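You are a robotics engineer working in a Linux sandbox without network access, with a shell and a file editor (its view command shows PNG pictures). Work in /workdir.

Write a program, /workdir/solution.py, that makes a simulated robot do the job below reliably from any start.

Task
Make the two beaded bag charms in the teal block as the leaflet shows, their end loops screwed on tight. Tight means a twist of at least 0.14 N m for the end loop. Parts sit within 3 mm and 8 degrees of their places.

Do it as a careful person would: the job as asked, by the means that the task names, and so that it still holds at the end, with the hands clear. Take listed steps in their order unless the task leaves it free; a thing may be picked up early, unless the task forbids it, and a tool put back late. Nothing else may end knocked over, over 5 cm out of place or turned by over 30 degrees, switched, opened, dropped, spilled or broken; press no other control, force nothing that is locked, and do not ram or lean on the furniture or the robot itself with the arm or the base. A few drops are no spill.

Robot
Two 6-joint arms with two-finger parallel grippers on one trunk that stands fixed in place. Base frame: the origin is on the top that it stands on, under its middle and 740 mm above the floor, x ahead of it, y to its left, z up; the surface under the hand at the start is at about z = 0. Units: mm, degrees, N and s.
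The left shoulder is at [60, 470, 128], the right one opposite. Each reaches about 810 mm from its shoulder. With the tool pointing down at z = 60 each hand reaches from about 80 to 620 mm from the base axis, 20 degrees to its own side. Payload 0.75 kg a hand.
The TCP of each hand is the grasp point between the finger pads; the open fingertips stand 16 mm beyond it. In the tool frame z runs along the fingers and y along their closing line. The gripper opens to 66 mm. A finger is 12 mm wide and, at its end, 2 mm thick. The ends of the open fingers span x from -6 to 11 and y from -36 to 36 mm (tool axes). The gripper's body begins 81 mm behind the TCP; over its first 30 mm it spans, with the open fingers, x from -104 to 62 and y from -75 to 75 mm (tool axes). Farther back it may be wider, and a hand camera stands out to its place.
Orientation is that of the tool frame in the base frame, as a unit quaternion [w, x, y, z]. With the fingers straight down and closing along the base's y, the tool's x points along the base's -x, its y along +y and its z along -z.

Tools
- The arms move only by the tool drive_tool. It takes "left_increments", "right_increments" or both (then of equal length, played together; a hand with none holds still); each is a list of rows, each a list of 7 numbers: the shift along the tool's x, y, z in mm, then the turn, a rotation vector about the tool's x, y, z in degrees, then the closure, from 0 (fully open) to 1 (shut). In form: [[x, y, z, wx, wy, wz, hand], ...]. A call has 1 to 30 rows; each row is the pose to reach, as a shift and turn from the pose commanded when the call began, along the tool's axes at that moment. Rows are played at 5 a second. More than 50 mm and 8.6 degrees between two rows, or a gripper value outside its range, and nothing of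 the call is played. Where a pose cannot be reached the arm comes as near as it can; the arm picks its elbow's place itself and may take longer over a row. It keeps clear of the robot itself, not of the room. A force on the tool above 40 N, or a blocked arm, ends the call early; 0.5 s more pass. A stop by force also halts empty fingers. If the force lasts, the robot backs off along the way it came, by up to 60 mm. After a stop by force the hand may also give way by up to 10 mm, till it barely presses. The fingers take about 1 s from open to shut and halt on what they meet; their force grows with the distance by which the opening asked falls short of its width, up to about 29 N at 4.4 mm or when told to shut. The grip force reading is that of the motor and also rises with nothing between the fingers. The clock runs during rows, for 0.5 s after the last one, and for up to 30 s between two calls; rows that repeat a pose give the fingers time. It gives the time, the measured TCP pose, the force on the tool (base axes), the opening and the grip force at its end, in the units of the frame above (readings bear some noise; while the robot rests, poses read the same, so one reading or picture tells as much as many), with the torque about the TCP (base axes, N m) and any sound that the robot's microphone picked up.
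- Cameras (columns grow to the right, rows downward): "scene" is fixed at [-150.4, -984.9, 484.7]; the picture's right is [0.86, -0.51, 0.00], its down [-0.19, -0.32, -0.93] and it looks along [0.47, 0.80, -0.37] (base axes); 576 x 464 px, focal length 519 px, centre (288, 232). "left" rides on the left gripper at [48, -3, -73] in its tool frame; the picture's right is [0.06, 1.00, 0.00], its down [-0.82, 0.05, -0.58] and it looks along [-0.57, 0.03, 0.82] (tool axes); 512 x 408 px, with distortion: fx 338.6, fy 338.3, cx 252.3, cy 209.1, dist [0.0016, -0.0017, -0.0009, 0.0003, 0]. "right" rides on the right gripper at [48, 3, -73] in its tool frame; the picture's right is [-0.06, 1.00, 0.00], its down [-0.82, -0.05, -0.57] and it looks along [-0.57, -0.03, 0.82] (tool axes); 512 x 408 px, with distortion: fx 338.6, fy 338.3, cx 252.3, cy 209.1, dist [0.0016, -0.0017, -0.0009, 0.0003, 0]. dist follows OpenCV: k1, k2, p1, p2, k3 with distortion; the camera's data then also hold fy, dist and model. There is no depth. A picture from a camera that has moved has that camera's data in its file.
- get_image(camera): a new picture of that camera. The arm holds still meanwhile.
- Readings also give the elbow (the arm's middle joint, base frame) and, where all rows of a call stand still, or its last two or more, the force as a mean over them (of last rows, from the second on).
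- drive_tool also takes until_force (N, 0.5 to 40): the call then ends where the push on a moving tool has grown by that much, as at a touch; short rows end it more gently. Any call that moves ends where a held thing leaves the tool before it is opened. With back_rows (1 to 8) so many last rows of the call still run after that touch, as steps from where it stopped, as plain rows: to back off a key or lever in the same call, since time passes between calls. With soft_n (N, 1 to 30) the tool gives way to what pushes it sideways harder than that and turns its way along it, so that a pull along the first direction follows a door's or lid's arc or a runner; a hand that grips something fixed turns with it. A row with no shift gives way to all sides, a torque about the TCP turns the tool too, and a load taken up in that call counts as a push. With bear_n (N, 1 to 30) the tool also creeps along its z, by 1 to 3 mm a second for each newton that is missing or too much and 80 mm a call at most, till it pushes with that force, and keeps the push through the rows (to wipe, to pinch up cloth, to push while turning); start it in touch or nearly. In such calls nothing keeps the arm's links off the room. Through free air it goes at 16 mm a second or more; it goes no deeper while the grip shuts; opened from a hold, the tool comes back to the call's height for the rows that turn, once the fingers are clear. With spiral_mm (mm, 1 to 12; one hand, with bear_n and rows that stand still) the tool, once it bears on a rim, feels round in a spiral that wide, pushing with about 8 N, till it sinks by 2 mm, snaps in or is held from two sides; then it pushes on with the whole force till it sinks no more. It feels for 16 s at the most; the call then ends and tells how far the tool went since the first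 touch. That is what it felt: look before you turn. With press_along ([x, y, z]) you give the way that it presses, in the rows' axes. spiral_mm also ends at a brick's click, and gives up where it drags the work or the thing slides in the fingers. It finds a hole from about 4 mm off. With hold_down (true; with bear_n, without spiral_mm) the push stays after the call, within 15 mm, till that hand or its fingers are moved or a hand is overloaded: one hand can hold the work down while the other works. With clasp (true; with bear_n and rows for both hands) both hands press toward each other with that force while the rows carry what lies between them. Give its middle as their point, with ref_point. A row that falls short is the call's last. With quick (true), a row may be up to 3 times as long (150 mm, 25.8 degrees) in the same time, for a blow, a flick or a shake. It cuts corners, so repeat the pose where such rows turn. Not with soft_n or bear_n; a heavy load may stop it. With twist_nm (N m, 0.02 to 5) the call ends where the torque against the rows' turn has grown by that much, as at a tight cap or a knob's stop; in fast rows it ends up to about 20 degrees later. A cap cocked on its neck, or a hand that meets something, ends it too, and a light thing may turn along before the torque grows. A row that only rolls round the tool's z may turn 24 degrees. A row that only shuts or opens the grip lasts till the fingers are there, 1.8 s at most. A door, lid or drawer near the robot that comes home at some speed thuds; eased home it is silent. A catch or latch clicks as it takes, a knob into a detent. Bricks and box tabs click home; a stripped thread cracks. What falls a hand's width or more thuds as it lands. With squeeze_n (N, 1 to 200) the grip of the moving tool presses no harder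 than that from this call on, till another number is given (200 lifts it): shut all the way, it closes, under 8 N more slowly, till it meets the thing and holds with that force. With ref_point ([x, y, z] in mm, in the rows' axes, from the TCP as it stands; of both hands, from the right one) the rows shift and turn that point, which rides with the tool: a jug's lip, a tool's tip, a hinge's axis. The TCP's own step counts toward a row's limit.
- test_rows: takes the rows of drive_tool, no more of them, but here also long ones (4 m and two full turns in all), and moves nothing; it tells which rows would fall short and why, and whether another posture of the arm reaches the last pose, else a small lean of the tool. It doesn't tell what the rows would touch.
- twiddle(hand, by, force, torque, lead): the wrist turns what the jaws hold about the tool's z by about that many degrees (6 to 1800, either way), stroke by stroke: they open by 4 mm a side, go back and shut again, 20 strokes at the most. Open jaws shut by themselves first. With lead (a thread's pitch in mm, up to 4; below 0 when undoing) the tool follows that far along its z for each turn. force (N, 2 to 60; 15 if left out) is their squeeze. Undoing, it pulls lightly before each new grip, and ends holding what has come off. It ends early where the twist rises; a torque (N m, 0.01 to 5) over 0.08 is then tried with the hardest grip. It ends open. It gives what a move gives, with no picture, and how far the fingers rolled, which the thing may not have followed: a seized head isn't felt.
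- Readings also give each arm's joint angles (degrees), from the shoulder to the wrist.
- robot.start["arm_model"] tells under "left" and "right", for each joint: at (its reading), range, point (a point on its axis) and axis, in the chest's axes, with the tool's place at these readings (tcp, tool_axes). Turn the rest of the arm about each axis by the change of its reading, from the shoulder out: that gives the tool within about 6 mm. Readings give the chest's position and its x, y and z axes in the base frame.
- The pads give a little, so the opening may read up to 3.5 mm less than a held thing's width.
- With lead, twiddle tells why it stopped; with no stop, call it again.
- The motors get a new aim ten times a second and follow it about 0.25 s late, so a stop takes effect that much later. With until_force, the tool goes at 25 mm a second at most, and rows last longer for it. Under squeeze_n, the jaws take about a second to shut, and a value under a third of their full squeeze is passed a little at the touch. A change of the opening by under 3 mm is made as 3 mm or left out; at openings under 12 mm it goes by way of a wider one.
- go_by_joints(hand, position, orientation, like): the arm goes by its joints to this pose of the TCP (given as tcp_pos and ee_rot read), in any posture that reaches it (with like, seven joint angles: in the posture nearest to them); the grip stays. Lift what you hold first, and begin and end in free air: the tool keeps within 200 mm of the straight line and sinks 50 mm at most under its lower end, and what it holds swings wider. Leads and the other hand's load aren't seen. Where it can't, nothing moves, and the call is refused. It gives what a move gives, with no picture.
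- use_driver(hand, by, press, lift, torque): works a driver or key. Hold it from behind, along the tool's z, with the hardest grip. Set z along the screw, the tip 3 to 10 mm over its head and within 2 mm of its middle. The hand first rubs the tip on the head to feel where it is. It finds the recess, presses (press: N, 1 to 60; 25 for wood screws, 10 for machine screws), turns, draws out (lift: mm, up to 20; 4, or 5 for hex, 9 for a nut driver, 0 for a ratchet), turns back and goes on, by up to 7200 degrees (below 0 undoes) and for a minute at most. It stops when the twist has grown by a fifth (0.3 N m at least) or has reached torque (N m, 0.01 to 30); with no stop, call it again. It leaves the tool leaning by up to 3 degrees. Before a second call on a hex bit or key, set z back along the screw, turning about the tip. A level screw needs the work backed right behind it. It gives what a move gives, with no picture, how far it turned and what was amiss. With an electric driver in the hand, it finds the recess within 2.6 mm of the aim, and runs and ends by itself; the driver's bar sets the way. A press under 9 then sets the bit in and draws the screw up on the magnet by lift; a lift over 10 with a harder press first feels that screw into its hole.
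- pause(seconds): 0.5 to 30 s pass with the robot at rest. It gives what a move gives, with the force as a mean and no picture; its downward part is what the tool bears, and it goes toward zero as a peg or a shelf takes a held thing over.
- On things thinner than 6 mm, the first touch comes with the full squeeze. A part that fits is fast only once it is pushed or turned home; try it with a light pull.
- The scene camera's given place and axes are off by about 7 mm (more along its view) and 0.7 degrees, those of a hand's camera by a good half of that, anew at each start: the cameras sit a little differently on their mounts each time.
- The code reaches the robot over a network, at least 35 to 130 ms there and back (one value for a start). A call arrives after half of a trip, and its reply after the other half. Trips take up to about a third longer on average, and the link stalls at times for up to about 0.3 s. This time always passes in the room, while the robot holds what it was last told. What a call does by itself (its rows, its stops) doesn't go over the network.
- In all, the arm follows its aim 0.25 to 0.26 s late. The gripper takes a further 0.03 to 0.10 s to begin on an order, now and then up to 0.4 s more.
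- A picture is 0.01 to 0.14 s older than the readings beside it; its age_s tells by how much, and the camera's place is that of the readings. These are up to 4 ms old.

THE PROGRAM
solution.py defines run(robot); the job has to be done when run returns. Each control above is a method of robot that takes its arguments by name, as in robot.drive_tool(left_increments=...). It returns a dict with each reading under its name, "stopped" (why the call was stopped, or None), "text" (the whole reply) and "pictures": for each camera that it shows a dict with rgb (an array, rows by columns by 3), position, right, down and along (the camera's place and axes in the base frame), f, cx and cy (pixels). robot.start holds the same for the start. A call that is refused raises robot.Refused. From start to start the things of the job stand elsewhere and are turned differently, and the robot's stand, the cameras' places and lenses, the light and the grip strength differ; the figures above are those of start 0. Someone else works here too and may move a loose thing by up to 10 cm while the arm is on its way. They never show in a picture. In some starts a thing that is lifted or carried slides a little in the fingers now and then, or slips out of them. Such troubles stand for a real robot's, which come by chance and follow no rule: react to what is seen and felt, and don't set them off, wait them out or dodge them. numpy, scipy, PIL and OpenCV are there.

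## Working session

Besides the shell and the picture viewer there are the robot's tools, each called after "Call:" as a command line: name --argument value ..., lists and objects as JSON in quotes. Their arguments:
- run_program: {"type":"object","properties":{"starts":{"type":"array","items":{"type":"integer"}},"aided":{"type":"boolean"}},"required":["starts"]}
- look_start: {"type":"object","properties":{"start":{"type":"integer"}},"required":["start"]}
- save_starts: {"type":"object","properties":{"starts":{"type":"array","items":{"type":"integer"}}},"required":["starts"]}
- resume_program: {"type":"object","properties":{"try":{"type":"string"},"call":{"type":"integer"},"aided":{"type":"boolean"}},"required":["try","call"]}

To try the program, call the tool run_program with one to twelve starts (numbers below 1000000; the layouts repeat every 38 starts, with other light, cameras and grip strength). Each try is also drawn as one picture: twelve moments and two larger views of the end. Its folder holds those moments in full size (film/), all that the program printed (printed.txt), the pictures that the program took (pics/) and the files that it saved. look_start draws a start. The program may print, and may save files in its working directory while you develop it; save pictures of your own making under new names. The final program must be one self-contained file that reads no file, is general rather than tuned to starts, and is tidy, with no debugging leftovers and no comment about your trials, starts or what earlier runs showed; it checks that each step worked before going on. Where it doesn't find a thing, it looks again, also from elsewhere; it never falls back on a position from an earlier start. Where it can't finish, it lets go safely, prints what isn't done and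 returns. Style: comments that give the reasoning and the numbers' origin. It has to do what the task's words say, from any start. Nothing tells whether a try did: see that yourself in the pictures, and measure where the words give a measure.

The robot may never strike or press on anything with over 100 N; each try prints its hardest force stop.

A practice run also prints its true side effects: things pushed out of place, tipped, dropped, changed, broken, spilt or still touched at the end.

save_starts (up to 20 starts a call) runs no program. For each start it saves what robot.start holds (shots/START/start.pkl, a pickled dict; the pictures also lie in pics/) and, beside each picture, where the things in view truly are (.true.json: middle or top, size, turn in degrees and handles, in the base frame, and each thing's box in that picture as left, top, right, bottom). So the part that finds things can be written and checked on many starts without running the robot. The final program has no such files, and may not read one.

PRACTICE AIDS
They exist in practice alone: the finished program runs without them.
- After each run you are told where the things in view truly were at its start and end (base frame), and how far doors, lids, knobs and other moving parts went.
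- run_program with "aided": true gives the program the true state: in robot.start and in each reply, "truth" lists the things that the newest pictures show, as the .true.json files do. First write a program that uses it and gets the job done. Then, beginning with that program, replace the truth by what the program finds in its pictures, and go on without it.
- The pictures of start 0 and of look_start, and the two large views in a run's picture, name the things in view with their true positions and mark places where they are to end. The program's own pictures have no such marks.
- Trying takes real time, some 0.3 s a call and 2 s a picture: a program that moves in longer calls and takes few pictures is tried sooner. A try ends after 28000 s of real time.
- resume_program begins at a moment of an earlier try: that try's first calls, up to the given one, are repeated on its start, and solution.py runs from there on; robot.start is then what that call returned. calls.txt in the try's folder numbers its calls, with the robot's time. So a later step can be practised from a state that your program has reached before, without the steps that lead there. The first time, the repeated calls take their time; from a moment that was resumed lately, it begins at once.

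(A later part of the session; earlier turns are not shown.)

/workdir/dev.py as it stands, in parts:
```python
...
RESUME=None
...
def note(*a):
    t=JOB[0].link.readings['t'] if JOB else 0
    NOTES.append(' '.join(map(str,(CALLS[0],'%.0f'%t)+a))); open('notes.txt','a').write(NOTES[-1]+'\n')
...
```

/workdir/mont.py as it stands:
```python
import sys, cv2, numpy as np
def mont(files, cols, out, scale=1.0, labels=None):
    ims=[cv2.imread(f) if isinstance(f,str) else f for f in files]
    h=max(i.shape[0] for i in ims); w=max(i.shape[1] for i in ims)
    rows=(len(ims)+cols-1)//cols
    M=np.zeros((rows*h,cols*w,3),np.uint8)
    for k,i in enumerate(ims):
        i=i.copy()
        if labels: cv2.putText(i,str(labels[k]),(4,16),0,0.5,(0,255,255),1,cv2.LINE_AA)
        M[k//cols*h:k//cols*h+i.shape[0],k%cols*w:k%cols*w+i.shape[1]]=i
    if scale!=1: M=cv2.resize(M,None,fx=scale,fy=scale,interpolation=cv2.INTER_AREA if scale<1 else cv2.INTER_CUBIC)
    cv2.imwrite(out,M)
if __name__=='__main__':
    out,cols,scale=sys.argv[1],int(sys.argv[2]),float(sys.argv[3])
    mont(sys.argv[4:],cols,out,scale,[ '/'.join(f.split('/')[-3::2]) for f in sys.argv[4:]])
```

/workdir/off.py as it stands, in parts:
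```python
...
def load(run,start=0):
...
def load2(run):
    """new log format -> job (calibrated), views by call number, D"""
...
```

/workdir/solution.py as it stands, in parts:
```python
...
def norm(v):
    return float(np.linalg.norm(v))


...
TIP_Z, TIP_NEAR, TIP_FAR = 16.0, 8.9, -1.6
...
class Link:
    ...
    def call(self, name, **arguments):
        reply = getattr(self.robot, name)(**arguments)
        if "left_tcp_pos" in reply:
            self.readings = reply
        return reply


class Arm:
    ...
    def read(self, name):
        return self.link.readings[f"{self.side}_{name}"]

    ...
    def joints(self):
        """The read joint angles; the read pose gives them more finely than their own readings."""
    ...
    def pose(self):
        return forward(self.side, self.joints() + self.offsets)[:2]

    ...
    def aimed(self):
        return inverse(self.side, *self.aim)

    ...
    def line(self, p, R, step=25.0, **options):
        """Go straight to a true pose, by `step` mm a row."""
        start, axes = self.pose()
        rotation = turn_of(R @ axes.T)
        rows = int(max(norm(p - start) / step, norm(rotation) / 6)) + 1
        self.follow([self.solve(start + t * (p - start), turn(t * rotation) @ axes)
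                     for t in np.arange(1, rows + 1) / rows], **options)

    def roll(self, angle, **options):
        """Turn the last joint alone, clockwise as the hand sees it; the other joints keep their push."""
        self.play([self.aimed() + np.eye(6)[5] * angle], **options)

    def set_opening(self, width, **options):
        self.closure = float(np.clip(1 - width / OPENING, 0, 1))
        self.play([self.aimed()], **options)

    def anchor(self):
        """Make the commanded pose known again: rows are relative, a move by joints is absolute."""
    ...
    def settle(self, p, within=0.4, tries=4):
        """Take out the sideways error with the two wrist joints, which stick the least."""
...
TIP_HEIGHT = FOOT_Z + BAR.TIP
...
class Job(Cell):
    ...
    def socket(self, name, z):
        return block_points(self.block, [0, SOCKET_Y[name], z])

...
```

```bash
cd /workdir; cat src/h_job.py
```

```text
# ------------------------------------------------------------------ the job

# The leaflet's steps: both bars, then the beads layer by layer, then both end loops.
PATTERN = {"left": ["bar", "red", "gold", "white", "black", "pink", "loop"],
           "right": ["bar", "green", "black", "blue", "gold", "yellow", "loop"]}
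FOOT_Z = 24.0               # the middle of a seated bar's foot: the sockets are 10 mm deep
TIP_HEIGHT = FOOT_Z + BAR.TIP
LEANS = (-42, 52)           # beyond these the camera or the housing opposite it meets the table
TIPS = np.array([[TIP_FAR, 0, TIP_Z], [TIP_NEAR, 0, TIP_Z]])
PITCH = 0.75
TIGHT = 0.2                 # the reading that stands for well over 0.14 N m: the wrist's friction adds about 0.04


def opening_for(part):
    return part.shape.width + 17


def back_off(part):
    """How far behind its grip the hand stops to look: its fingers are then above the part."""
    return 112 if part.shape is BAR and part.tilt() < 45 else 60


def above_floor(p, R, floor):
    """The TCP place, raised if need be so that the fingertips stay 1 mm above the floor."""
    return at_height(p, max(p[2], floor + 1 - np.min(TIPS @ R[2])))


def righted(R, part):
    """The tool axes nearest to R that hold this part, given in tool axes, upright."""
    axis = R @ part.axes[:, 2]
    return swing(axis * np.sign(axis[2]), Z) @ R


class Grip:
    """One way to take a resting part: the pads are upright, and close across its axis."""

    def __init__(self, arm, part, yaw, lean):
        self.arm, self.part, self.yaw, self.lean = arm, part, yaw, lean
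        self.R = facing(yaw, lean)
        point = part.shape.grip if lean == 0 and part.tilt() < 12 else np.array([PAD_X, 0, 13])
        self.p = above_floor(part.place - self.R @ point, self.R, 0.0)
        # How the part leans, counted like the tool's lean.
        axis = part.axes[:, 2] * (np.sign(part.axes[2, 2] + 1e-6) if isinstance(part.shape, Bead) else 1)
        self.tipped = np.degrees(np.arctan2(-axis @ heading(yaw), axis[2])) if part.tilt() > 12 else 0.0

    def standing_lean(self):
        """The lean at which the hand sets the part down upright, or None."""
        for tipped in [self.tipped] + [self.tipped - 180 * np.sign(self.tipped)] * isinstance(self.part.shape, Bead):
            if LEANS[0] <= self.lean - tipped <= LEANS[1]:
                return self.lean - tipped
        return None


class Job(Cell):
    def __init__(self, robot):
        super().__init__(robot)
        self.tips = {}                              # each rod's tip as each arm last saw it

    def socket(self, name, z):
        return block_points(self.block, [0, SOCKET_Y[name], z])

    # ---- planning

    def room(self, arm, p, R, part, obstacles):
        """The least clearance at a pose, on the way in along the fingers and on the way up from it."""
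        least = 25.0
        for way in (0 * Z, -R[:, 2] * back_off(part), -R[:, 2] * back_off(part) / 2, -R[:, 2] * 15, Z * 35):
            q = inverse(arm.side, p + way, R)
            least = min(least, clearance(arm.side, q, opening_for(part), obstacles)) if slack(q) > 0 else -99
            if least < 0:
                break
        return least

    def grips(self, part, arms, leans, obstacles):
        """The grips that are within reach and clear of everything else, the best first."""
        if part.tilt() < 12:
            yaws = bearing(part.axes[:, 0]) + np.array(part.shape.grip_yaws)
        else:
            yaws = bearing(part.axes[:, 2]) + np.array([0, 180])
        # A bar's own rod fits between upright fingers, but may meet a leaning hand.
        with_rod = np.vstack([obstacles, part.balls()[4:]])
        found = []
        for arm in arms:
            now = arm.joints()
            for yaw, lean in itertools.product(yaws, leans):
                grip = Grip(arm, part, yaw, lean)
                room = self.room(arm, grip.p, grip.R, part, with_rod if lean else obstacles)
                if room > 4:
                    q = inverse(arm.side, grip.p, grip.R)
                    # Room counts most, then an easy posture and a short way.
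                    grip.cost = (100 / room + max(10 - slack(q), 0) / 3 + abs(lean) / 20 + abs(q[5]) / 100
                                 + np.abs(q - now).max() / 100 + (arm is not self.active))
                    found.append(grip)
        return sorted(found, key=lambda grip: grip.cost)

    def arms_at(self, name):
        """The arms that can work with upright fingers all the way down a socket's rod."""
        return [arm for arm in self.arms
                if all(slack(inverse(arm.side, self.socket(name, z), facing(bearing(self.socket(name, 0) - SHOULDER[arm.side])))) > 0
                       for z in (35, 175))]

    def plan_move(self, part, arms, goal):
        """A grip and a pose in which to set the part down, so that one of `arms` can then take it upright.

        Where no grip can stand it up, it is first laid down at a place and heading where one can.
        """
        obstacles = self.obstacles(part)
        leans = (0, 15, -15, 30, -30, 45) if part.tilt() < 12 else (0, 25, -20, 50, -40)
        grips = self.grips(part, self.arms, leans, obstacles)
        standing = [grip for grip in grips if grip.standing_lean() is not None]
        for grip, lean in [(g, g.standing_lean()) for g in standing[:4]] + [(g, g.lean) for g in grips[:3]]:
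            pose = self.plan_rest(grip.arm, part.relative(grip.p, grip.R), lean, arms, goal, obstacles)
            if pose:
                return grip, pose
        raise Trouble(f"no way to move the {part.kind}")

    def resting_pose(self, held, spot, R):
        p = Part.resting(held.kind, spot, R @ held.axes).place - R @ held.place
        return above_floor(p, R, -1.0), R

    def plan_rest(self, arm, held, lean, arms, goal, obstacles):
        """A pose with this lean that sets a held part on a free spot near `goal`, ready for the next grip."""
        spots = TABLE[np.linalg.norm((TABLE - at_height(self.block, 0))[:, :2], axis=1) < 330]
        spots = spots[spots[:, 0] > 60]
        free = gaps(obstacles, spots)
        order = np.argsort(np.linalg.norm(spots - goal, axis=1) - 4 * np.minimum(free, 70))
        for spot in spots[order][free[order] > 35][:150]:
            outward = bearing(spot - SHOULDER[arm.side])
            for yaw in (90, -90, 60, -60, 120, -120, 0, 30, -30):
                p, R = self.resting_pose(held, spot, facing(outward + yaw, lean))
                if self.room(arm, p, R, held.carried(p, R), obstacles) > 9 and slack(inverse(arm.side, p, R)) > 5:
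                    part = held.carried(p, R).settled()
                    if part.tilt() < 12:
                        following = self.grips(part, arms, (0,), obstacles)
                    else:
                        following = [grip for grip in self.grips(part, self.arms, (50, -40), obstacles)
                                     if grip.standing_lean() is not None and grip.cost < 16]
                    if following:
                        return p, R
        return None

    # ---- taking and setting down

    def find_again(self, part, view):
        """Correct a part's pose from a close view; tells whether it is there."""
        for fallen in (False, True):
            if fallen or part.tilt() < 12 or part.shape is LOOP:
                fallen = fallen or (part.shape is LOOP and part.tilt() < 12)
                middle = part.place + part.axes[:, 2] * 9 * (part.shape is LOOP)
                score, seen, _ = recognise([view], middle, [part.kind], fallen, 14)
                tipping = 12 if seen.tilt() and isinstance(part.shape, Bead) else 0.05
                frame = turn(Z * bearing(seen.axes[:, 0]))
                match = seen.fit(view, (5, 3, 2), (3, 3, 0.1, tipping, 12 if seen.tilt() else 0.1, 8), frame)
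                note("again", part.kind, seen.place, seen.place - part.place, round(seen.tilt()), round(score), round(match, 2), round(seen.off_colour(view), 2))  # DEV
                keep("hover", view, seen)  # DEV
                if score > 15 and match > 0.5:
                    part.place, part.axes = seen.place, seen.axes
                    return True
        return False

    def look_for(self, part, near):
        """Search for a part that is not where it should be."""
        if part in self.loose:
            self.loose.remove(part)
        self.search([part.kind], near, 130, True)

    def hover(self, grip):
        """Look at the part from behind the grip; gives the same grip on the part as seen, or None if it has to be planned anew."""
        part, before = grip.part, Part(grip.part.kind, grip.part.place, grip.part.axes)
        grip.arm.closure = 1 - opening_for(part) / OPENING
        view = self.look_from(grip.arm, grip.p - grip.R[:, 2] * back_off(part), grip.R)
        if not self.find_again(part, view):
            self.look_for(part, part.place)
            return None
        if norm(part.place - before.place) > 14 or abs(part.tilt() - before.tilt()) > 15:
            return None
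        if part.tilt() > 12:
            change = wrap(bearing(part.axes[:, 2]) - grip.yaw, 180)
        else:
            change = min(wrap(bearing(part.axes[:, 0]) + np.array(part.shape.grip_yaws) - grip.yaw), key=abs)
        grip = Grip(grip.arm, part, grip.yaw + change, grip.lean)
        return grip if abs(change) < 20 and self.room(grip.arm, grip.p, grip.R, part, self.obstacles(part)) > 2 else None

    def take(self, grip):
        arm, part, p, R = grip.arm, grip.part, grip.p, grip.R
        arm.line(p - R[:, 2] * (back_off(part) - 22), R, hold=0)
        arm.line(p - R[:, 2] * 10, R, hold=0)
        arm.line(p, R, step=5)
        note("down", part.kind, arm.pose()[0] - p)  # DEV
        if arm.pose()[0][2] > p[2] + 4:
            raise Trouble(f"the fingers met something at the {part.kind}")
        arm.set_opening(0)
        width = arm.read("width")
        note("gripped", width, arm.read("gripper_force"))  # DEV
        if not part.shape.width - 3.5 < width < part.shape.width + 1.5:
            raise Trouble(f"the {part.kind} is not in the fingers as it should be")
        # The pads have centred the part and turned it to face them.
        arm.held = part.relative(*arm.pose())
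        arm.held.place[1] = 0
        arm.held.axes = R.T @ part.axes
        self.loose.remove(part)
        keep("gripped", arm.look(), arm.held.carried(*arm.pose()))  # DEV
        arm.line(p + Z * 35, R, hold=0)

    def check_held(self, arm, view=None):
        """Make sure that the part is still in the fingers, and see how it sits there now."""
        held = arm.held
        if arm.read("width") < 3:
            raise Trouble(f"the {held.kind} slipped out")
        if view is not None:
            part, slid = held.carried(*view.tool), held.carried(*view.tool)
            match = part.fit(view, (5, 3, 2), (1.5, 0.3, 0.15, 0.2, 0.3, 1), view.tool[1])
            better = slid.fit(view, (12, 8, 5, 3, 2), (3, 0.3, 2, 0.5, 8, 2), view.tool[1])
            note("  slid?", slid.relative(*view.tool).place - held.place, turn_of(slid.relative(*view.tool).axes @ held.axes.T), round(better, 2))  # DEV
            if better > match + 0.12:
                part = slid
            arm.held = part.relative(*view.tool)
            note("held", held.kind, held.place, arm.held.place - held.place, turn_of(arm.held.axes @ held.axes.T), round(match, 2))  # DEV
            keep("held", view, part)  # DEV

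    def set_down(self, arm, p, R):
        spot = p + R @ arm.held.place
        self.travel(arm, p + Z * 35, R, hold=2)
        self.check_held(arm, arm.look())
        p, R = self.resting_pose(arm.held, spot, R)
        arm.line(p + Z * 8, R, hold=0)
        arm.line(p - Z, R, step=4)
        note("set down", arm.pose()[0] - p)  # DEV
        part = arm.held.carried(*arm.pose()).settled()
        arm.held = None
        self.loose.append(part)
        arm.set_opening(opening_for(part))
        arm.line(p - R[:, 2] * back_off(part) if part.shape is BAR else p + Z * 45, R, hold=0)

    def fetch(self, kind, name):
        """Get a part of this kind upright into the upright fingers of an arm that reaches the socket."""
        arms, goal = self.arms_at(name), self.socket(name, 0)
        if not arms:
            raise GiveUp("the block is out of reach")
        for _ in range(12):
            alike = [part for part in self.loose if part.kind == kind]
            if not alike:
                self.search([kind], goal, 400, True)
                if not any(part.kind == kind for part in self.loose):
                    raise GiveUp(f"no {kind} was found")
                continue
            # Of two alike, each bar gets the one on its own side.
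            part = max(alike, key=lambda part: part.place[1] * SOCKET_Y[name])
            direct = self.grips(part, arms, (0,), self.obstacles(part)) if part.tilt() < 12 else []
            grip, rest = (direct[0], None) if direct else self.plan_move(part, arms, goal)
            note("fetch", kind, name, grip.arm.side, part.place, round(grip.yaw), grip.lean, round(grip.cost, 1), rest and rest[0])  # DEV
            grip = self.hover(grip)
            if grip:
                self.take(grip)
                if not rest:
                    return grip.arm
                self.set_down(grip.arm, *rest)
        raise Trouble(f"the {kind} could not be taken")

    # ---- the three ways of putting a part in its place

    def working_axes(self, arm, name, yaws, heights, roll=None):
        """Of these headings, the clearest for upright work over a socket, with little rolling or a given roll."""
        others = [part.balls() for part in self.loose + sum((s for n, s in self.stacks.items() if n != name), [])]
        obstacles = np.vstack([self.fixed[self.fixed[:, 2] > BLOCK_TOP]] + others)

        def cost(yaw):
            poses = [inverse(arm.side, self.socket(name, z), facing(yaw)) for z in heights]
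            room = min(clearance(arm.side, q, 36, obstacles) for q in poses)
            turning = abs(poses[0][5] - (arm.joints()[5] if roll is None else roll))
            # Looking toward the other socket, the camera has the plain top of the block behind the rod.
            astray = max(abs(wrap(yaw - bearing(self.socket(name, 0) - at_height(self.block, 0)) - 180)) - 50, 0)
            return 100 * (abs(poses[0][5]) > 150) + max(20 - room, 0) + (turning + astray) / 60

        return facing(min(yaws, key=cost))

    def seat(self, arm, name):
        """Put the held bar into its socket.

        It has only half a millimetre of play, so it goes in tipped, one corner first,
        is pushed into the socket's corner, and is straightened on its way down.
        """
        R = self.working_axes(arm, name, self.block[2] + np.arange(0, 360, 90), (40, 100))
        view = self.look_from(arm, self.socket(name, BLOCK_TOP + 60) - R @ arm.held.place, R)
        self.check_held(arm, view)
        place, axes = view.place, view.axes
        if fit_block(view, self.block, [n for n in SOCKET_Y if not self.stacks[n]], (12, 8, 4, 2, 2), (3, 0.3)) is None:
            note("no block fit", fit_block.share)  # DEV
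        mouth = place + axes @ view.axes.T @ (self.socket(name, BLOCK_TOP) - view.place)
        square = turn(Z * (self.block[2] + turn_of(axes @ view.axes.T)[2]))
        note("mouth", mouth - self.socket(name, BLOCK_TOP), turn_of(axes @ view.axes.T))  # DEV
        view.place, view.axes = place, axes
        held = arm.held
        R = righted(R, held)
        R = turn(Z * wrap(bearing(square[:, 0]) - bearing(R @ held.axes[:, 0]), 90)) @ R
        diagonal = square @ [1, 1, 0]
        tipped = turn(unit(np.cross(Z, diagonal)) * 10) @ R
        corner = held.place + R.T @ (10 * diagonal - 10 * Z)

        def tipped_at(inset, height):
            return mouth + diagonal * (SOCKET_HALF - inset) + Z * height - tipped @ corner

        arm.line(tipped_at(2.3, 12), tipped, hold=0)
        arm.line(tipped_at(2.3, -4), tipped, step=4)
        note("corner", arm.pose()[0] - tipped_at(2.3, 0))  # DEV
        arm.line(tipped_at(-1.8, -4.5), tipped, step=1.2)
        note("swept", arm.pose()[0] - tipped_at(0, 0))  # DEV
        seated = above_floor(mouth + Z * (FOOT_Z - BLOCK_TOP) - R @ held.place, R, mouth[2] + 0.5)
        arm.line(seated + Z * 4, R, step=1.5, hold=0)
        arm.line(seated, R, step=2)
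        note("seated", arm.pose()[0] - seated)  # DEV
        if arm.pose()[0][2] > seated[2] + 4:
            raise Trouble("the bar did not enter its socket")
        self.let_go(arm, name, Part("bar", self.socket(name, FOOT_Z), square))

    def let_go(self, arm, name, part):
        """Open the fingers, rise off the rod, and see that the part sits in its place."""
        arm.held = None
        self.stacks[name].append(part)
        p, R = arm.pose()
        arm.set_opening(part.shape.width + 12)
        arm.line(at_height(p, 160), R, hold=2)
        view = arm.look()
        score, seen, _ = recognise([view], part.place, [part.kind], False, 6, part.place[2] - part.shape.height / 2)
        note("placed", part.kind, seen.place - part.place, round(score), round(seen.off_colour(view), 2))  # DEV
        keep("placed", view, seen)  # DEV

    def find_tip(self, view, name, reach):
        """Where a view shows the tip of a socket's rod, and how well it matches."""
        rod, tip = Part("rod", self.socket(name, FOOT_Z), np.eye(3)), self.socket(name, TIP_HEIGHT)
        score, pixel = Patch(view, tip, 5).match(rod, reach, toll=2)
        rod.place = view.on_level(view.project(tip) + pixel - view.project(rod.place), TIP_HEIGHT) - Z * BAR.TIP
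        match = rod.fit(view, (1.5, 1.5), (0.4, 0.4, 0.05, 0.05, 0.05, 0.05))
        note("rod", view.tool[1].T @ (rod.place + Z * BAR.TIP - tip), round(score, 1), round(match, 2))  # DEV
        keep("rod", view, rod)  # DEV
        return rod.place + Z * BAR.TIP, score

    def over_tip(self, arm, name, R, miss):
        """Bring the mouth of the held part's hole just above the rod's tip; gives the pose at which they meet."""
        lower = Z * arm.held.shape.height / 2
        view = self.look_from(arm, self.socket(name, TIP_HEIGHT + 38) + lower - R @ arm.held.place, R)
        self.check_held(arm, view)
        tip, _ = self.find_tip(view, name, 3.5)
        if arm.held.carried(*view.tool).tilt() > 4:
            R = righted(R, arm.held)
        meeting = tip + lower - R @ (arm.held.place + miss)
        arm.line(meeting + Z * 12, R, step=12, hold=0)
        arm.line(meeting + Z * 4, R, step=4)
        first = arm.pose()[0] - meeting  # DEV
        arm.settle(meeting)
        note("over", first, arm.pose()[0] - meeting)  # DEV
        p, R = arm.pose()
        return at_height(p, meeting[2]), R

    def thread(self, arm, name):
        """Lead the held bead down its rod, onto what is already there."""
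        kind, shape, top = arm.held.kind, arm.held.shape, self.stacks[name][-1]
        level = top.place[2] + top.shape.height / 2
        axes = self.working_axes(arm, name, range(0, 360, 15), (level + 16, 170))
        for miss in MISSES:
            p, R = self.over_tip(arm, name, axes, np.array([*miss, 0]))
            arm.line(p - Z * 5.5, R, step=3)
            note("entry", miss, arm.pose()[0] - p)  # DEV
            if arm.pose()[0][2] < p[2] - 3:
                break
            arm.line(p + Z * 10, R, hold=0)
        else:
            raise Trouble(f"the {kind} bead did not go onto its rod")
        bottom = p - Z * (TIP_HEIGHT - level - 0.8)
        arm.line(bottom, R, step=12)
        note("bottom", arm.pose()[0] - bottom)  # DEV
        self.let_go(arm, name, Part(kind, self.socket(name, level + shape.height / 2), np.eye(3)))

    def screw(self, arm, name):
        """Start the held loop on its thread and turn it until it is tight."""
        axes = self.working_axes(arm, name, range(0, 360, 15), (120, 170), roll=-110)
        for miss in MISSES:
            p, R = self.over_tip(arm, name, axes, np.array([*miss, 0]))
            arm.line(p - Z * 7, R, step=3)
            note("touch", miss, arm.pose()[0] - p, arm.read("contact_force"))  # DEV
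            arm.roll(225)
            note("started", arm.pose()[0] - p, arm.read("contact_force"), arm.read("torque"))  # DEV
            if arm.pose()[0][2] < p[2] - 3:
                break
            arm.roll(-225)
            arm.line(p + Z * 12, R, hold=0)
        else:
            raise Trouble("the end loop did not catch its thread")
        arm.held = None
        p = self.socket(name, TIP_HEIGHT + TIP_Z - 1)
        arm.set_opening(30)
        arm.roll(-180, hold=0)
        arm.line(p, arm.pose()[1])
        arm.settle(p)
        note("centred", arm.pose()[0] - p)  # DEV
        for _ in range(2):
            reply = self.link.call("twiddle", hand=arm.side, by=1800, force=20, torque=0.16, lead=PITCH)
            note("twiddle", [l for l in reply["text"].split("\n") if not l.startswith(("left_", "right_", "chest", "t:"))], arm.pose()[0] - p)  # DEV
            if reply["stopped"]:
                break
        arm.closure = 1 - arm.read("width") / OPENING
        arm.anchor()
        arm.set_opening(0)
        for _ in range(8):
            arm.roll(2, hold=2)
            note("twist", arm.read("torque"), arm.read("width"), arm.joints()[5])  # DEV
            if arm.read("torque")[2] > TIGHT:
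                break
        self.let_go(arm, name, Part("loop", self.socket(name, 111), np.eye(3)))

    # ---- the whole

    def recover(self):
        """After a trouble: get clear, and have the part on the table at a known place."""
        arm = self.active
        p, R = arm.pose()
        if arm.held is None:
            arm.set_opening(max(arm.read("width") + 12, 36))
        arm.line(p + Z * 40, R)
        if arm.held is not None and arm.read("width") < 3:
            lost, arm.held = arm.held, None
            self.look_for(lost, p)
        elif arm.held is not None:
            lean = np.degrees(np.arcsin(R[2, 0]))
            rest = self.plan_rest(arm, arm.held, -lean, self.arms, p, self.obstacles())
            if rest is None:
                raise GiveUp(f"there is no free spot for the {arm.held.kind}")
            self.set_down(arm, *rest)

    def put(self, kind, name):
        for _ in range(6):
            try:
                arm = self.fetch(kind, name)
                {"bar": self.seat, "loop": self.screw}.get(kind, self.thread)(arm, name)
                return
            except Trouble as trouble:
                note("TROUBLE", trouble)  # DEV
                self.recover()
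        raise GiveUp(f"the {kind} could not be put in its place")

    def make_charms(self):
        self.survey()
        self.take_stock(PATTERN["left"] + PATTERN["right"])
        for layer in zip(*PATTERN.values()):
            for kind, name in zip(layer, PATTERN):
                self.put(kind, name)
        self.park(self.active)


MISSES = ((0, 0), (1.3, 0), (-1.3, 0), (0, 1.3), (0, -1.3), (2.6, 0), (-2.6, 0))
```

```bash
cd /workdir; ls runs; cat runs/021_start0/notes.txt | cut -c1-400; tail -40 runs/021_start0/calls.txt | cut -c1-250
```

```text
002_start1
004_start0
005_start0
006_start0
007_start0
008_start0
009_start0
010_start0
011_start0
012_start0
013_start0
014_start0
015_start0
015_start1
015_start2
015_start3
015_start4
015_start5
016_start0
016_start2
017_start0
017_start2
018_start0
019_start0
020_start0
020_start11
020_start5
021_start0
469 606 == PUT loop left
469 606 fetch loop left right [ 350.1 -195.4    8. ] 312 0 6.0 [368.1  -2.   21. ]
472 612 again loop [ 349.8 -195.     7.9] [-0.3  0.4 -0.1] 90 70 0.91 0.09
475 615 down loop [0.7 0.4 0.2]
476 616 gripped 15.1 29.0
480 620   slid? [-0.7 -0.2  0.6] [-0.2 -2.5  1.7] 0.66
480 620 held loop [ 3.8  0.  13. ] [-0.4 -0.1  0.2] [-0.  -0.3  1.3] 0.61
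482 622 set down [ 0.   0.1 -0.5]
484 626 fetch loop left left [364.8   0.2   8. ] 146 -40 13.9 [364.6   7.6  17.2]
488 639 again loop [363.9  -3.9   8. ] [-1.  -4.1 -0. ] 91 54 0.79 0.06
491 642 down loop [-1.1 -0.3 -0.1]
492 643 gripped 14.2 30.0
498 652   slid? [-0.1  0.2 -0.9] [ 0.3 -3.   0.7] 0.77
498 652 held loop [ 4.   0.  13.3] [-0.1  0.2 -0.9] [ 0.3 -3.   0.7] 0.56
500 654 set down [-0.4 -0.9  1.1]
502 656 fetch loop left right [364.5  -0.9   6. ] 2 0 6.3 None
506 668 again loop [365.6   1.5   6. ] [ 1.1  2.5 -0. ] 0 40 0.68 0.06
509 671 down loop [0.7 0.6 0.3]
510 672 gripped 14.2 29.0
516 681   slid? [-0.3 -0.  -0.6] [-0.1  0.7  0.6] 0.62
516 681 held loop [ 1.9  0.  10.7] [-0.6 -0.  -0.1] [-0.1  0.4  0.3] 0.59
516 681 rod [ 1.  -0.1  0. ] 7.0 0.81
519 684 over [-0.8  1.8  3.5] [ 0.1 -0.3  3.2]
520 686 touch (0, 0) [-0.3  0.9 -5.8] [-0.2, 1.1, 8.0]
522 690 started [-0.2  1.3 -6.1] [0.0, -0.1, 6.9] [-0.13, 0.2, 0.03]
527 700 centred [ 0.3  0.1 -0.7]
528 762 twiddle ['fingers rolled: 599.0', 'strokes: 7'] [ 0.5  2.1 -3.9]
529 830 twiddle ['fingers rolled: 540.0', 'strokes: 4'] [ 0.4 -3.6 -0.3]
532 834 twist [0.23, -0.04, 0.01] 14.2 148.61594134982207
533 835 twist [0.07, 0.09, 0.0] 14.2 150.75370621454542
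534 836 twist [0.22, -0.03, 0.05] 14.2 152.5509446752607
535 837 twist [0.18, 0.02, 0.01] 14.2 154.58442224605835
536 838 twist [0.17, 0.01, 0.07] 14.2 156.3971798154913
537 840 twist [-0.02, 0.09, 0.03] 14.2 158.63037646377478
538 841 twist [0.04, 0.03, 0.04] 14.2 160.5902305687913
539 842 twist [0.14, 0.05, 0.03] 14.2 162.65578690967695
542 844 placed loop [  2.4 -15.8   2. ] 4 0.4
542 844 == PUT loop right
542 844 fetch loop right right [ 244.8 -255.7    8. ] -108 -40 9.9 [ 196.7 -228.6   17.2]
546 851 again loop [ 246.9 -254.7    8. ] [ 2.1  1.  -0. ] 90 63 0.93 0.08
549 856 down loop [ 2.1 -0.5 27.1]
549 856 TROUBLE the fingers met something at the loop
551 858 fetch loop right right [ 246.9 -254.7    8. ] -111 -40 9.4 [ 196.7 -228.6   17.2]
553 860 again loop [ 246.7 -254.8    8. ] [-0.2 -0.2  0. ] 90 58 0.96 0.08
556 864 down loop [ 1.4 -0.2 26.9]
556 864 TROUBLE the fingers met something at the loop
558 867 fetch loop right right [ 246.7 -254.8    8. ] -111 -40 9.4 [ 196.7 -228.6   17.2]
560 868 again loop [ 246.7 -254.8    8. ] [0.1 0.  0. ] 90 62 0.97 0.08
563 873 down loop [ 2.3 -0.8 27.1]
563 873 TROUBLE the fingers met something at the loop
565 876 fetch loop right right [ 246.7 -254.8    8. ] -111 -40 9.4 [ 196.7 -228.6   17.1]
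567 877 again loop [ 246.6 -254.5    8. ] [-0.1  0.3 -0. ] 90 63 0.95 0.08
570 882 down loop [ 1.9 -0.8 27.2]
570 882 TROUBLE the fingers met something at the loop
572 884 fetch loop right right [ 246.6 -254.5    8. ] -111 -40 9.5 [ 196.7 -228.6   17.1]
574 886 again loop [ 246.8 -254.8    8. ] [ 0.2 -0.3  0. ] 90 60 0.96 0.08
577 890 down loop [ 3.2 -0.  26.2]
577 890 TROUBLE the fingers met something at the loop
579 893 fetch loop right right [ 246.8 -254.8    8. ] -111 -40 9.4 [ 196.7 -228.6   17.1]
581 894 again loop [ 246.6 -254.7    8. ] [-0.2  0.1 -0. ] 90 63 0.92 0.08
584 899 down loop [ 3.  -0.6 28.3]
584 899 TROUBLE the fingers met something at the loop
586 902 Traceback (most recent call last):
  File "solution.py", line 1701, in run
    try: job.make_charms(); print('done',CALLS[0])
         ~~~~~~~~~~~~~~~^^
  File "solution.py", line 1646, in make_charms
    self.put(kind, name)
    ~~~~~~~~^^^^^^^^^^^^
  File "solution.py", line 1685, in _put2
    STATES[CALLS[0]]=state(self); note('== PUT',kind,name); _put(self,kind,name)
                                                            ~~~~^^^^^^^^^^^^^^^^
  File "solution.py", line 1639, in put
    raise GiveUp(f"the {kind} could not be put in its place")
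<run_path>.GiveUp: the loop could not be put in its place

547 852.1 s drive_tool
548 853.5 s drive_tool
549 855.9 s drive_tool
550 857.0 s drive_tool
551 858.4 s drive_tool
552 859.9 s drive_tool
553 859.9 s get_image
554 861.0 s drive_tool
555 862.1 s drive_tool
556 864.3 s drive_tool
557 865.5 s drive_tool
558 866.8 s drive_tool
559 868.3 s drive_tool
560 868.3 s get_image
561 869.5 s drive_tool
562 870.6 s drive_tool
563 873.0 s drive_tool
564 874.1 s drive_tool
565 875.5 s drive_tool
566 877.0 s drive_tool
567 877.0 s get_image
568 878.1 s drive_tool
569 879.3 s drive_tool
570 881.6 s drive_tool
571 882.8 s drive_tool
572 884.1 s drive_tool
573 885.6 s drive_tool
574 885.7 s get_image
575 886.8 s drive_tool
576 888.0 s drive_tool
577 890.2 s drive_tool
578 891.3 s drive_tool
579 892.6 s drive_tool
580 894.2 s drive_tool
581 894.2 s get_image
582 895.3 s drive_tool
583 896.7 s drive_tool
584 899.0 s drive_tool
585 900.2 s drive_tool
586 901.5 s drive_tool
```

```bash
cd /workdir; python3 -c "
import pickle
S=pickle.load(open('shots/0/start.pkl','rb'))
for s in ('left','right'):
    m=S['arm_model'][s]
    print(s, {k:(v if k!='joints' else None) for k,v in m.items()} if isinstance(m,dict) else None)
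    for j in (m['joints'] if 'joints' in m else []): print(j)
"; cat runs/012_start0/printed.txt | cut -c1-300 | head -60; cat runs/013_start0/printed.txt | cut -c1-200 | head -60
```

```text
left {'at': [51.98, 16.27, 0.0, 70.72, -0.03, 94.03, 51.62], 'range': [[-175.0, 175.0], [-104.0, 70.0], [0.0, 0.0], [2.0, 178.0], [-175.0, 175.0], [-105.0, 126.0], [-175.0, 175.0]], 'point': [[60.0, 470.0, -48.0], [60.0, 470.0, 0.0], [60.0, 470.0, 0.0], [147.0, 358.7, 271.3], [270.0, 201.4, 281.8], [331.5, 122.7, 287.0], [330.4, 124.2, 182.3]], 'axis': [[0.0, 0.0, -1.0], [0.7878, 0.6159, 0.0], [0.0, 0.0, 0.0], [0.7878, 0.6159, 0.0], [-0.6151, 0.7867, -0.0524], [0.7878, 0.616, 0.0005], [0.0107, -0.0145, 0.9998]], 'slides': [False, False, False, False, False, False, False], 'tcp': [329.5, 125.6, 87.3], 'tool_axes': [[-0.9999, 0.0054, 0.01], [0.0055, 0.9999, 0.0144], [-0.0099, 0.0145, -0.9998]]}
right {'at': [51.18, 11.61, 0.0, 77.31, -0.08, 91.94, 50.91], 'range': [[-175.0, 175.0], [-104.0, 70.0], [0.0, 0.0], [2.0, 178.0], [-175.0, 175.0], [-105.0, 126.0], [-175.0, 175.0]], 'point': [[60.0, -470.0, -48.0], [60.0, -470.0, 0.0], [60.0, -470.0, 0.0], [134.4, -377.5, 281.9], [259.8, -221.7, 285.7], [322.4, -143.8, 287.5], [321.6, -145.1, 182.8]], 'axis': [[0.0, 0.0, 1.0], [-0.7792, 0.6268, 0.0], [0.0, 0.0, 0.0], [-0.7792, 0.6268, 0.0], [0.6267, 0.779, 0.0188], [-0.7791, 0.6269, -0.0014], [-0.0084, -0.0126, -0.9999]], 'slides': [False, False, False, False, False, False, False], 'tcp': [320.8, -146.3, 87.8], 'tool_axes': [[-1.0, -0.0039, 0.0077], [-0.004, 0.9999, -0.0126], [-0.0076, -0.0126, -0.9999]]}
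open t 188.2 p [ 265.44 -137.1   125.28] F [-1.8, -3.5, -1.2] T [0.12, -0.06, -0.01] w 30.2 0.2 lag [0.04 0.75 0.51 0.03 0.07 0.27] None
fit 0.6708860759493671 [ 266.18 -132.54  113.13] -68.8807566692266
   settle [-0.53  0.29] [0.18 0.01] [-0.01  0.09 -0.15  0.35 -0.04 -0.11]
   settle [-0.06 -1.03] [-0.15  0.26] [-0.02 -0.08  0.08 -0.34  0.56 -0.08]
   settle [0.12 1.67] [ 0.23 -0.43] [ 0.    0.02 -0.02  0.26 -0.43  0.09]
0.14501271890225764
tw t 216.4 p [ 268.36 -133.33  123.72] F [1.5, 4.5, 0.8] T [-0.02, 0.01, -0.05] w 24.4 0.1 lag [ -0.37   0.6    0.99  -0.1   -0.32 179.18] None
['fingers rolled: 360.0', 'strokes: 3']
dict_keys(['stopped', 'text', 't', 'left_tcp_pos', 'left_ee_rot', 'left_contact_force', 'left_mean force', 'left_torque', 'left_width', 'left_gripper_force', 'left_joint angles', 'left_elbow', 'right_tcp_pos', 'right_ee_rot', 'right_contact_force', 'right_mean force', 'right_torque', 'right_width', 
tw t 243.0 p [ 267.96 -133.72  123.42] F [-1.3, -1.9, -0.7] T [0.01, 0.01, 0.0] w 24.4 0.1 lag [ -0.33   0.46   1.25  -0.13  -0.55 178.74] None
['fingers rolled: 360.0', 'strokes: 3']
tw t 269.4 p [ 264.84 -132.68  122.42] F [-2.7, -4.4, -2.5] T [0.12, -0.11, 0.0] w 24.4 0.0 lag [  0.13   0.67   1.15  -0.13  -0.19 178.88] None
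['fingers rolled: 360.0', 'strokes: 3']
tw t 296.2 p [ 266.07 -132.71  121.5 ] F [1.4, 1.6, 1.3] T [-0.03, 0.05, 0.01] w 24.4 0.1 lag [  0.04   0.56   1.5   -0.25  -0.87 178.35] None
['fingers rolled: 360.0', 'strokes: 3']
tw t 319.5 p [ 266.6  -131.33  121.5 ] F [0.9, 0.0, -0.4] T [0.1, -0.09, 0.01] w 24.4 0.1 lag [ 0.12  0.86  1.08 -0.35 -0.69 96.97] the twist at the wrist rose to the torque asked for
['fingers rolled: 81.0', 'strokes: 3', 'stopped: the twist at the wrist rose to the torque asked for']
   ring 0.67 [ 265.72 -132.14  110.62] 93.05990194059252
   settle [-1.73 -0.36] [0.39 0.35] [-0.02 -0.04  0.06  0.4   0.53  0.01]
   settle [0.42 0.85] [ 0.03 -0.27] [ 0.01  0.02 -0.07 -0.02 -0.3   0.12]
   settle [-0.32 -0.32] [0.03 0.13] [-0.01  0.03 -0.04  0.01  0.12 -0.01]
grip t 309.8 p [ 265.41 -132.4   122.69] F [0.0, -1.0, -0.3] T [0.17, -0.07, 0.01] w 15.1 28.6 lag [ 0.05  0.77  0.52 -0.18 -0.16 -0.  ] None
3 q6 2.87 lag -0.14 [0.27, -0.13, 0.07] 15.1 29.6 []
6 q6 5.75 lag -0.25 [0.18, -0.07, 0.0] 14.8 28.8 []
9 q6 9.06 lag 0.06 [0.2, -0.14, 0.02] 14.2 29.0 []
12 q6 12.15 lag 0.14 [-0.04, 0.02, -0.01] 14.2 29.0 []
15 q6 14.39 lag -0.61 [0.28, -0.17, 0.05] 14.2 28.8 []
18 q6 17.46 lag -0.54 [-0.07, 0.12, 0.08] 14.2 29.1 []
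21 q6 20.49 lag -0.51 [-0.06, 0.1, 0.12] 14.2 29.0 []
24 q6 23.40 lag -0.61 [-0.08, 0.03, 0.14] 14.2 29.6 []
   ring 0.65 [ 265.72 -131.15  109.86] 112.32190792127103
27 q6 26.22 lag -0.79 [0.01, 0.06, 0.15] 14.2 29.1 []
30 q6 28.79 lag -1.22 [-0.05, 0.04, 0.21] 14.2 29.1 []
33 q6 30.84 lag -2.17 [-0.16, -0.12, 0.28] 14.2 29.2 []
36 q6 34.46 lag -1.55 [0.17, -0.28, 0.28] 14.5 29.0 []
39 q6 37.68 lag -1.33 [-0.03, 0.0, 0.15] 14.8 29.2 []
42 q6 40.59 lag -1.42 [-0.25, -0.02, 0.2] 14.8 28.9 []
45 q6 45.05 lag 0.05 [-0.07, 0.02, -0.02] 14.5 28.9 []
48 q6 47.61 lag -0.40 [-0.23, -0.03, 0.07] 14.5 28.7 []
   ring 0.42 [ 266.57 -131.04  110.01] 62.06339393289866
51 q6 50.88 lag -0.12 [-0.03, 0.03, 0.03] 14.2 28.7 []
54 q6 53.54 lag -0.46 [-0.06, 0.05, 0.01] 13.9 29.0 []
57 q6 56.70 lag -0.30 [0.0, 0.0, 0.07] 13.6 29.1 []
60 q6 59.42 lag -0.58 [-0.01, 0.02, 0.08] 13.6 29.0 []
63 q6 62.38 lag -0.62 [-0.04, 0.08, 0.11] 13.6 29.3 []
66 q6 64.90 lag -1.10 [-0.02, 0.01, 0.1] 13.6 29.1 []
69 q6 68.58 lag -0.42 [-0.11, 0.13, 0.09] 13.3 29.1 []
72 q6 71.27 lag -0.74 [-0.12, 0.12, 0.12] 13.3 28.7 []
   ring 0.45 [ 266.77 -132.1   109.43] 134.19366899604103
75 q6 74.87 lag -0.14 [-0.14, 0.14, 0.04] 12.8 29.4 []
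78 q6 77.47 lag -0.53 [-0.19, 0.17, 0.08] 12.5 28.8 []
81 q6 80.40 lag -0.61 [-0.14, 0.19, 0.06] 12.2 29.2 []
84 q6 83.07 lag -0.93 [0.32, 0.07, 0.16] 11.9 29.0 []
87 q6 85.39 lag -1.62 [-0.17, 0.13, 0.2] 11.9 28.9 []
90 q6 90.01 lag 0.00 [0.1, -0.09, -0.01] 0.0 19.9 ['stopped in row 3 (right hand): the held thing left the tool; the commanded pose is now the measured one']
93 q6 92.93 lag -0.07 [0.15, -0.12, 0.05] 0.0 20.4 []
96 q6 95.84 lag -0.16 [0.0, 0.05, 0.04] 0.0 20.5 []
   ring 0.38 [ 264.87 -132.18  110.28] 17.931955497891046
99 q6 98.91 lag -0.09 [0.1, -0.03, 0.0] 0.0 20.3 []
102 q6 102.06 lag 0.05 [0.06, -0.06, -0.01] 0.0 20.0 []
105 q6 104.87 lag -0.14 [0.14, -0.1, 0.01] 0.0 20.0 []
108 q6 107.97 lag -0.04 [-0.03, 0.03, 0.0] 0.0 20.2 []
111 q6 110.86 lag -0.15 [0.05, 0.0, 0.01] 0.0 19.8 []
114 q6 113.90 lag -0.10 [0.01, 0.03, -0.02] 0.0 20.6 []
117 q6 116.93 lag -0.08 [0.02, -0.01, 0.02] 0.0 20.6 []
120 q6 119.98 lag -0.03 [0.06, -0.03, 0.02] 0.0 20.3 []
   ring 0.41 [ 264.81 -132.22  110.55] 174.8971110331834
   ring 0.36 [ 266.19 -132.41  110.65] 171.43691160337605
```

```bash
cd /workdir; ls runs/021_start0 runs/021_start0/* | head -40; python3 -c "
from off import *
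job,V,D=load2('021_start0')
for c,v in V.items():
    if v.truth: print(c,[t for t in v.truth if 'loop' in str(t.get('name','')) or 'bar' in str(t.get('name',''))])
" | cut -c1-900 | head -14
```

```text
runs/021_start0/calls.txt
runs/021_start0/film.png
runs/021_start0/log.pkl
runs/021_start0/notes.txt
runs/021_start0/printed.txt
runs/021_start0/solution.py

runs/021_start0:
calls.txt
film
film.png
log.pkl
notes.txt
pics
printed.txt
solution.py

runs/021_start0/film:
00_606s.png
01_639s.png
02_639s.png
03_673s.png
04_673s.png
05_762s.png
06_762s.png
07_830s.png
08_830s.png
09_874s.png
10_874s.png
11_902s.png

runs/021_start0/pics:
518_right.json
518_right.png
521_right.json
521_right.png
526_right.json
526_right.png
529_right.json
529_right.png
472 [{'name': 'charm bar', 'centre': [260.0, -132.0, 63.0], 'size': [20.0, 20.0, 99.0], 'yaw': -90.0, 'tilt': 0, 'foot_top_z': [14.0, 113.0]}, {'name': 'end loop', 'centre': [340.0, -186.0, 8.0], 'size': [19.0, 16.0, 32.0], 'yaw': -139.0, 'tilt': 90, 'foot_top_z': [0.0, 16.0]}, {'name': 'end loop', 'centre': [242.0, -265.0, 8.0], 'size': [19.0, 16.0, 32.0], 'yaw': -22.0, 'tilt': 90, 'foot_top_z': [0.0, 16.0]}]
477 [{'name': 'charm bar', 'centre': [260.0, -132.0, 63.0], 'size': [20.0, 20.0, 99.0], 'yaw': -90.0, 'tilt': 0, 'foot_top_z': [14.0, 113.0]}, {'name': 'end loop', 'centre': [341.0, -186.0, 8.0], 'size': [19.0, 16.0, 32.0], 'yaw': -140.0, 'tilt': 90, 'foot_top_z': [-1.0, 17.0]}, {'name': 'end loop', 'centre': [242.0, -265.0, 8.0], 'size': [19.0, 16.0, 32.0], 'yaw': -22.0, 'tilt': 90, 'foot_top_z': [0.0, 16.0]}]
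480 [{'name': 'charm bar', 'centre': [260.0, -132.0, 63.0], 'size': [20.0, 20.0, 99.0], 'yaw': -90.0, 'tilt': 0, 'foot_top_z': [14.0, 113.0]}, {'name': 'end loop', 'centre': [349.0, 7.0, 43.0], 'size': [19.0, 16.0, 32.0], 'yaw': -122.0, 'tilt': 90, 'foot_top_z': [34.0, 51.0]}, {'name': 'end loop', 'centre': [242.0, -265.0, 8.0], 'size': [19.0, 16.0, 32.0], 'yaw': -22.0, 'tilt': 90, 'foot_top_z': [0.0, 16.0]}]
488 [{'name': 'charm bar', 'centre': [260.0, -48.0, 63.0], 'size': [20.0, 20.0, 99.0], 'yaw': 0.0, 'tilt': 0, 'foot_top_z': [14.0, 113.0]}, {'name': 'charm bar', 'centre': [260.0, -132.0, 63.0], 'size': [20.0, 20.0, 99.0], 'yaw': -90.0, 'tilt': 0, 'foot_top_z': [14.0, 113.0]}, {'name': 'end loop', 'centre': [349.0, 5.0, 7.0], 'size': [19.0, 16.0, 32.0], 'yaw': -122.0, 'tilt': 90, 'foot_top_z': [-4.0, 18.0]}, {'name': 'end loop', 'centre': [242.0, -265.0, 8.0], 'size': [19.0, 16.0, 32.0], 'yaw': -22.0, 'tilt': 90, 'foot_top_z': [0.0, 16.0]}]
493 [{'name': 'charm bar', 'centre': [260.0, -132.0, 63.0], 'size': [20.0, 20.0, 99.0], 'yaw': -90.0, 'tilt': 0, 'foot_top_z': [14.0, 113.0]}, {'name': 'end loop', 'centre': [349.0, 4.0, 7.0], 'size': [19.0, 16.0, 32.0], 'yaw': -122.0, 'tilt': 90, 'foot_top_z': [-4.0, 19.0]}, {'name': 'end loop', 'centre': [242.0, -265.0, 8.0], 'size': [19.0, 16.0, 32.0], 'yaw': -22.0, 'tilt': 90, 'foot_top_z': [0.0, 16.0]}]
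498 [{'name': 'charm bar', 'centre': [260.0, -48.0, 63.0], 'size': [20.0, 20.0, 99.0], 'yaw': 0.0, 'tilt': 0, 'foot_top_z': [14.0, 113.0]}, {'name': 'charm bar', 'centre': [260.0, -132.0, 63.0], 'size': [20.0, 20.0, 99.0], 'yaw': -90.0, 'tilt': 0, 'foot_top_z': [14.0, 113.0]}, {'name': 'end loop', 'centre': [363.0, 5.0, 50.0], 'size': [19.0, 16.0, 32.0], 'yaw': -19.0, 'tilt': 1, 'foot_top_z': [34.0, 67.0]}, {'name': 'end loop', 'centre': [242.0, -265.0, 8.0], 'size': [19.0, 16.0, 32.0], 'yaw': -22.0, 'tilt': 90, 'foot_top_z': [0.0, 16.0]}]
506 [{'name': 'charm bar', 'centre': [260.0, -48.0, 63.0], 'size': [20.0, 20.0, 99.0], 'yaw': 0.0, 'tilt': 0, 'foot_top_z': [14.0, 113.0]}, {'name': 'charm bar', 'centre': [260.0, -132.0, 63.0], 'size': [20.0, 20.0, 99.0], 'yaw': -90.0, 'tilt': 0, 'foot_top_z': [14.0, 113.0]}, {'name': 'end loop', 'centre': [362.0, 3.0, 16.0], 'size': [19.0, 16.0, 32.0], 'yaw': -19.0, 'tilt': 0, 'foot_top_z': [0.0, 32.0]}, {'name': 'end loop', 'centre': [242.0, -265.0, 8.0], 'size': [19.0, 16.0, 32.0], 'yaw': -22.0, 'tilt': 90, 'foot_top_z': [0.0, 16.0]}]
511 [{'name': 'charm bar', 'centre': [260.0, -48.0, 63.0], 'size': [20.0, 20.0, 99.0], 'yaw': 0.0, 'tilt': 0, 'foot_top_z': [14.0, 113.0]}, {'name': 'charm bar', 'centre': [260.0, -132.0, 63.0], 'size': [20.0, 20.0, 99.0], 'yaw': -90.0, 'tilt': 0, 'foot_top_z': [14.0, 113.0]}, {'name': 'end loop', 'centre': [362.0, 3.0, 16.0], 'size': [19.0, 16.0, 32.0], 'yaw': -19.0, 'tilt': 0, 'foot_top_z': [0.0, 33.0]}, {'name': 'end loop', 'centre': [242.0, -265.0, 8.0], 'size': [19.0, 16.0, 32.0], 'yaw': -22.0, 'tilt': 90, 'foot_top_z': [0.0, 16.0]}]
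516 [{'name': 'charm bar', 'centre': [260.0, -48.0, 63.0], 'size': [20.0, 20.0, 99.0], 'yaw': 0.0, 'tilt': 0, 'foot_top_z': [14.0, 113.0]}, {'name': 'charm bar', 'centre': [260.0, -132.0, 63.0], 'size': [20.0, 20.0, 99.0], 'yaw': -90.0, 'tilt': 0, 'foot_top_z': [14.0, 113.0]}, {'name': 'end loop', 'centre': [258.0, -47.0, 167.0], 'size': [19.0, 16.0, 32.0], 'yaw': 157.0, 'tilt': 0, 'foot_top_z': [151.0, 183.0]}, {'name': 'end loop', 'centre': [242.0, -265.0, 8.0], 'size': [19.0, 16.0, 32.0], 'yaw': -22.0, 'tilt': 90, 'foot_top_z': [0.0, 16.0]}]
542 [{'name': 'charm bar', 'centre': [260.0, -48.0, 63.0], 'size': [20.0, 20.0, 99.0], 'yaw': -2.0, 'tilt': 0, 'foot_top_z': [14.0, 113.0]}, {'name': 'charm bar', 'centre': [260.0, -132.0, 63.0], 'size': [20.0, 20.0, 99.0], 'yaw': -90.0, 'tilt': 0, 'foot_top_z': [14.0, 113.0]}, {'name': 'end loop', 'centre': [260.0, -49.0, 121.0], 'size': [19.0, 16.0, 32.0], 'yaw': -118.0, 'tilt': 0, 'foot_top_z': [105.0, 137.0]}, {'name': 'end loop', 'centre': [242.0, -265.0, 8.0], 'size': [19.0, 16.0, 32.0], 'yaw': -22.0, 'tilt': 90, 'foot_top_z': [0.0, 16.0]}]
546 [{'name': 'charm bar', 'centre': [260.0, -48.0, 63.0], 'size': [20.0, 20.0, 99.0], 'yaw': -2.0, 'tilt': 0, 'foot_top_z': [14.0, 113.0]}, {'name': 'charm bar', 'centre': [260.0, -132.0, 63.0], 'size': [20.0, 20.0, 99.0], 'yaw': -90.0, 'tilt': 0, 'foot_top_z': [14.0, 113.0]}, {'name': 'end loop', 'centre': [260.0, -49.0, 121.0], 'size': [19.0, 16.0, 32.0], 'yaw': -118.0, 'tilt': 0, 'foot_top_z': [105.0, 137.0]}, {'name': 'end loop', 'centre': [242.0, -265.0, 8.0], 'size': [19.0, 16.0, 32.0], 'yaw': -22.0, 'tilt': 90, 'foot_top_z': [0.0, 16.0]}]
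553 [{'name': 'charm bar', 'centre': [260.0, -48.0, 63.0], 'size': [20.0, 20.0, 99.0], 'yaw': -2.0, 'tilt': 0, 'foot_top_z': [14.0, 113.0]}, {'name': 'charm bar', 'centre': [260.0, -132.0, 63.0], 'size': [20.0, 20.0, 99.0], 'yaw': -90.0, 'tilt': 0, 'foot_top_z': [14.0, 113.0]}, {'name': 'end loop', 'centre': [260.0, -49.0, 121.0], 'size': [19.0, 16.0, 32.0], 'yaw': -118.0, 'tilt': 0, 'foot_top_z': [105.0, 137.0]}, {'name': 'end loop', 'centre': [242.0, -265.0, 8.0], 'size': [19.0, 16.0, 32.0], 'yaw': -22.0, 'tilt': 90, 'foot_top_z': [0.0, 16.0]}]
560 [{'name': 'charm bar', 'centre': [260.0, -48.0, 63.0], 'size': [20.0, 20.0, 99.0], 'yaw': -2.0, 'tilt': 0, 'foot_top_z': [14.0, 113.0]}, {'name': 'charm bar', 'centre': [260.0, -132.0, 63.0], 'size': [20.0, 20.0, 99.0], 'yaw': -90.0, 'tilt': 0, 'foot_top_z': [14.0, 113.0]}, {'name': 'end loop', 'centre': [260.0, -49.0, 121.0], 'size': [19.0, 16.0, 32.0], 'yaw': -118.0, 'tilt': 0, 'foot_top_z': [105.0, 137.0]}, {'name': 'end loop', 'centre': [242.0, -265.0, 8.0], 'size': [19.0, 16.0, 32.0], 'yaw': -22.0, 'tilt': 90, 'foot_top_z': [0.0, 16.0]}]
567 [{'name': 'charm bar', 'centre': [260.0, -48.0, 63.0], 'size': [20.0, 20.0, 99.0], 'yaw': -2.0, 'tilt': 0, 'foot_top_z': [14.0, 113.0]}, {'name': 'charm bar', 'centre': [260.0, -132.0, 63.0], 'size': [20.0, 20.0, 99.0], 'yaw': -90.0, 'tilt': 0, 'foot_top_z': [14.0, 113.0]}, {'name': 'end loop', 'centre': [260.0, -49.0, 121.0], 'size': [19.0, 16.0, 32.0], 'yaw': -118.0, 'tilt': 0, 'foot_top_z': [105.0, 137.0]}, {'name': 'end loop', 'centre': [242.0, -265.0, 8.0], 'size': [19.0, 16.0, 32.0], 'yaw': -22.0, 'tilt': 90, 'foot_top_z': [0.0, 16.0]}]
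```

```bash
cd /workdir; cat > build.sh <<'E'
#!/bin/bash
# ./build.sh dev [RUN CALL [EXPERIMENT.py]] | ./build.sh final
if [ "$1" = final ]; then cat src/*.py | grep -v '# DEV$' > solution.py
else cat src/*.py dev.py $4 > solution.py; [ -n "$2" ] && sed -i "s/^RESUME=None/RESUME=('$2',$3)/" solution.py; fi
python3 -m py_compile solution.py
E
sed -i 's/    try: job.make_charms(); print/    try: globals().get("experiment",Job.make_charms)(job); print/' dev.py
cat > x1.py <<'E'
def tru(job,arm,pic=False):
    r=job.link.call('get_image',camera='scene') if pic else job.link.readings
    T=r.get('truth') or []
    c=job.socket('left',0)
    return [(t['name'][:3],t['centre'],t['yaw'],t['tilt']) for t in T if ('loop' in t['name'] or 'bar' in t['name']) and norm(np.array(t['centre'][:2])-c[:2])<20]
def experiment(job):
    arm=job.arms[1]; job.active=arm; arm.closure=1-30/66; arm.anchor()
    p=job.socket('left',TIP_HEIGHT+TIP_Z-1)
    note('begin',arm.pose()[0]-p,arm.joints(),tru(job,arm),tru(job,arm,True))
    for stroke in range(8):
        arm.roll(-120-arm.joints()[5])
        q=arm.joints(); arm.line(p-Z*0.4*stroke,arm.pose()[1]); arm.settle(p)
        arm.set_opening(0)
        note('grip',stroke,arm.pose()[0]-p,arm.read('width'),tru(job,arm))
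        for k in range(16):
            arm.roll(15)
            T=arm.read('torque')
            note(k,round(arm.joints()[5],1),round(arm.joints()[5]-arm.aimed()[5],2),T,arm.read('contact_force'),arm.read('width'),tru(job,arm),[l for l in job.link.readings['text'].split('\n') if 'sound' in l])
            if T[2]>0.13: break
        note('pic',tru(job,arm,True))
        if T[2]>0.13: break
        arm.set_opening(30)
E
./build.sh dev 017_start0 469 x1.py
```

```text
(no output)
```

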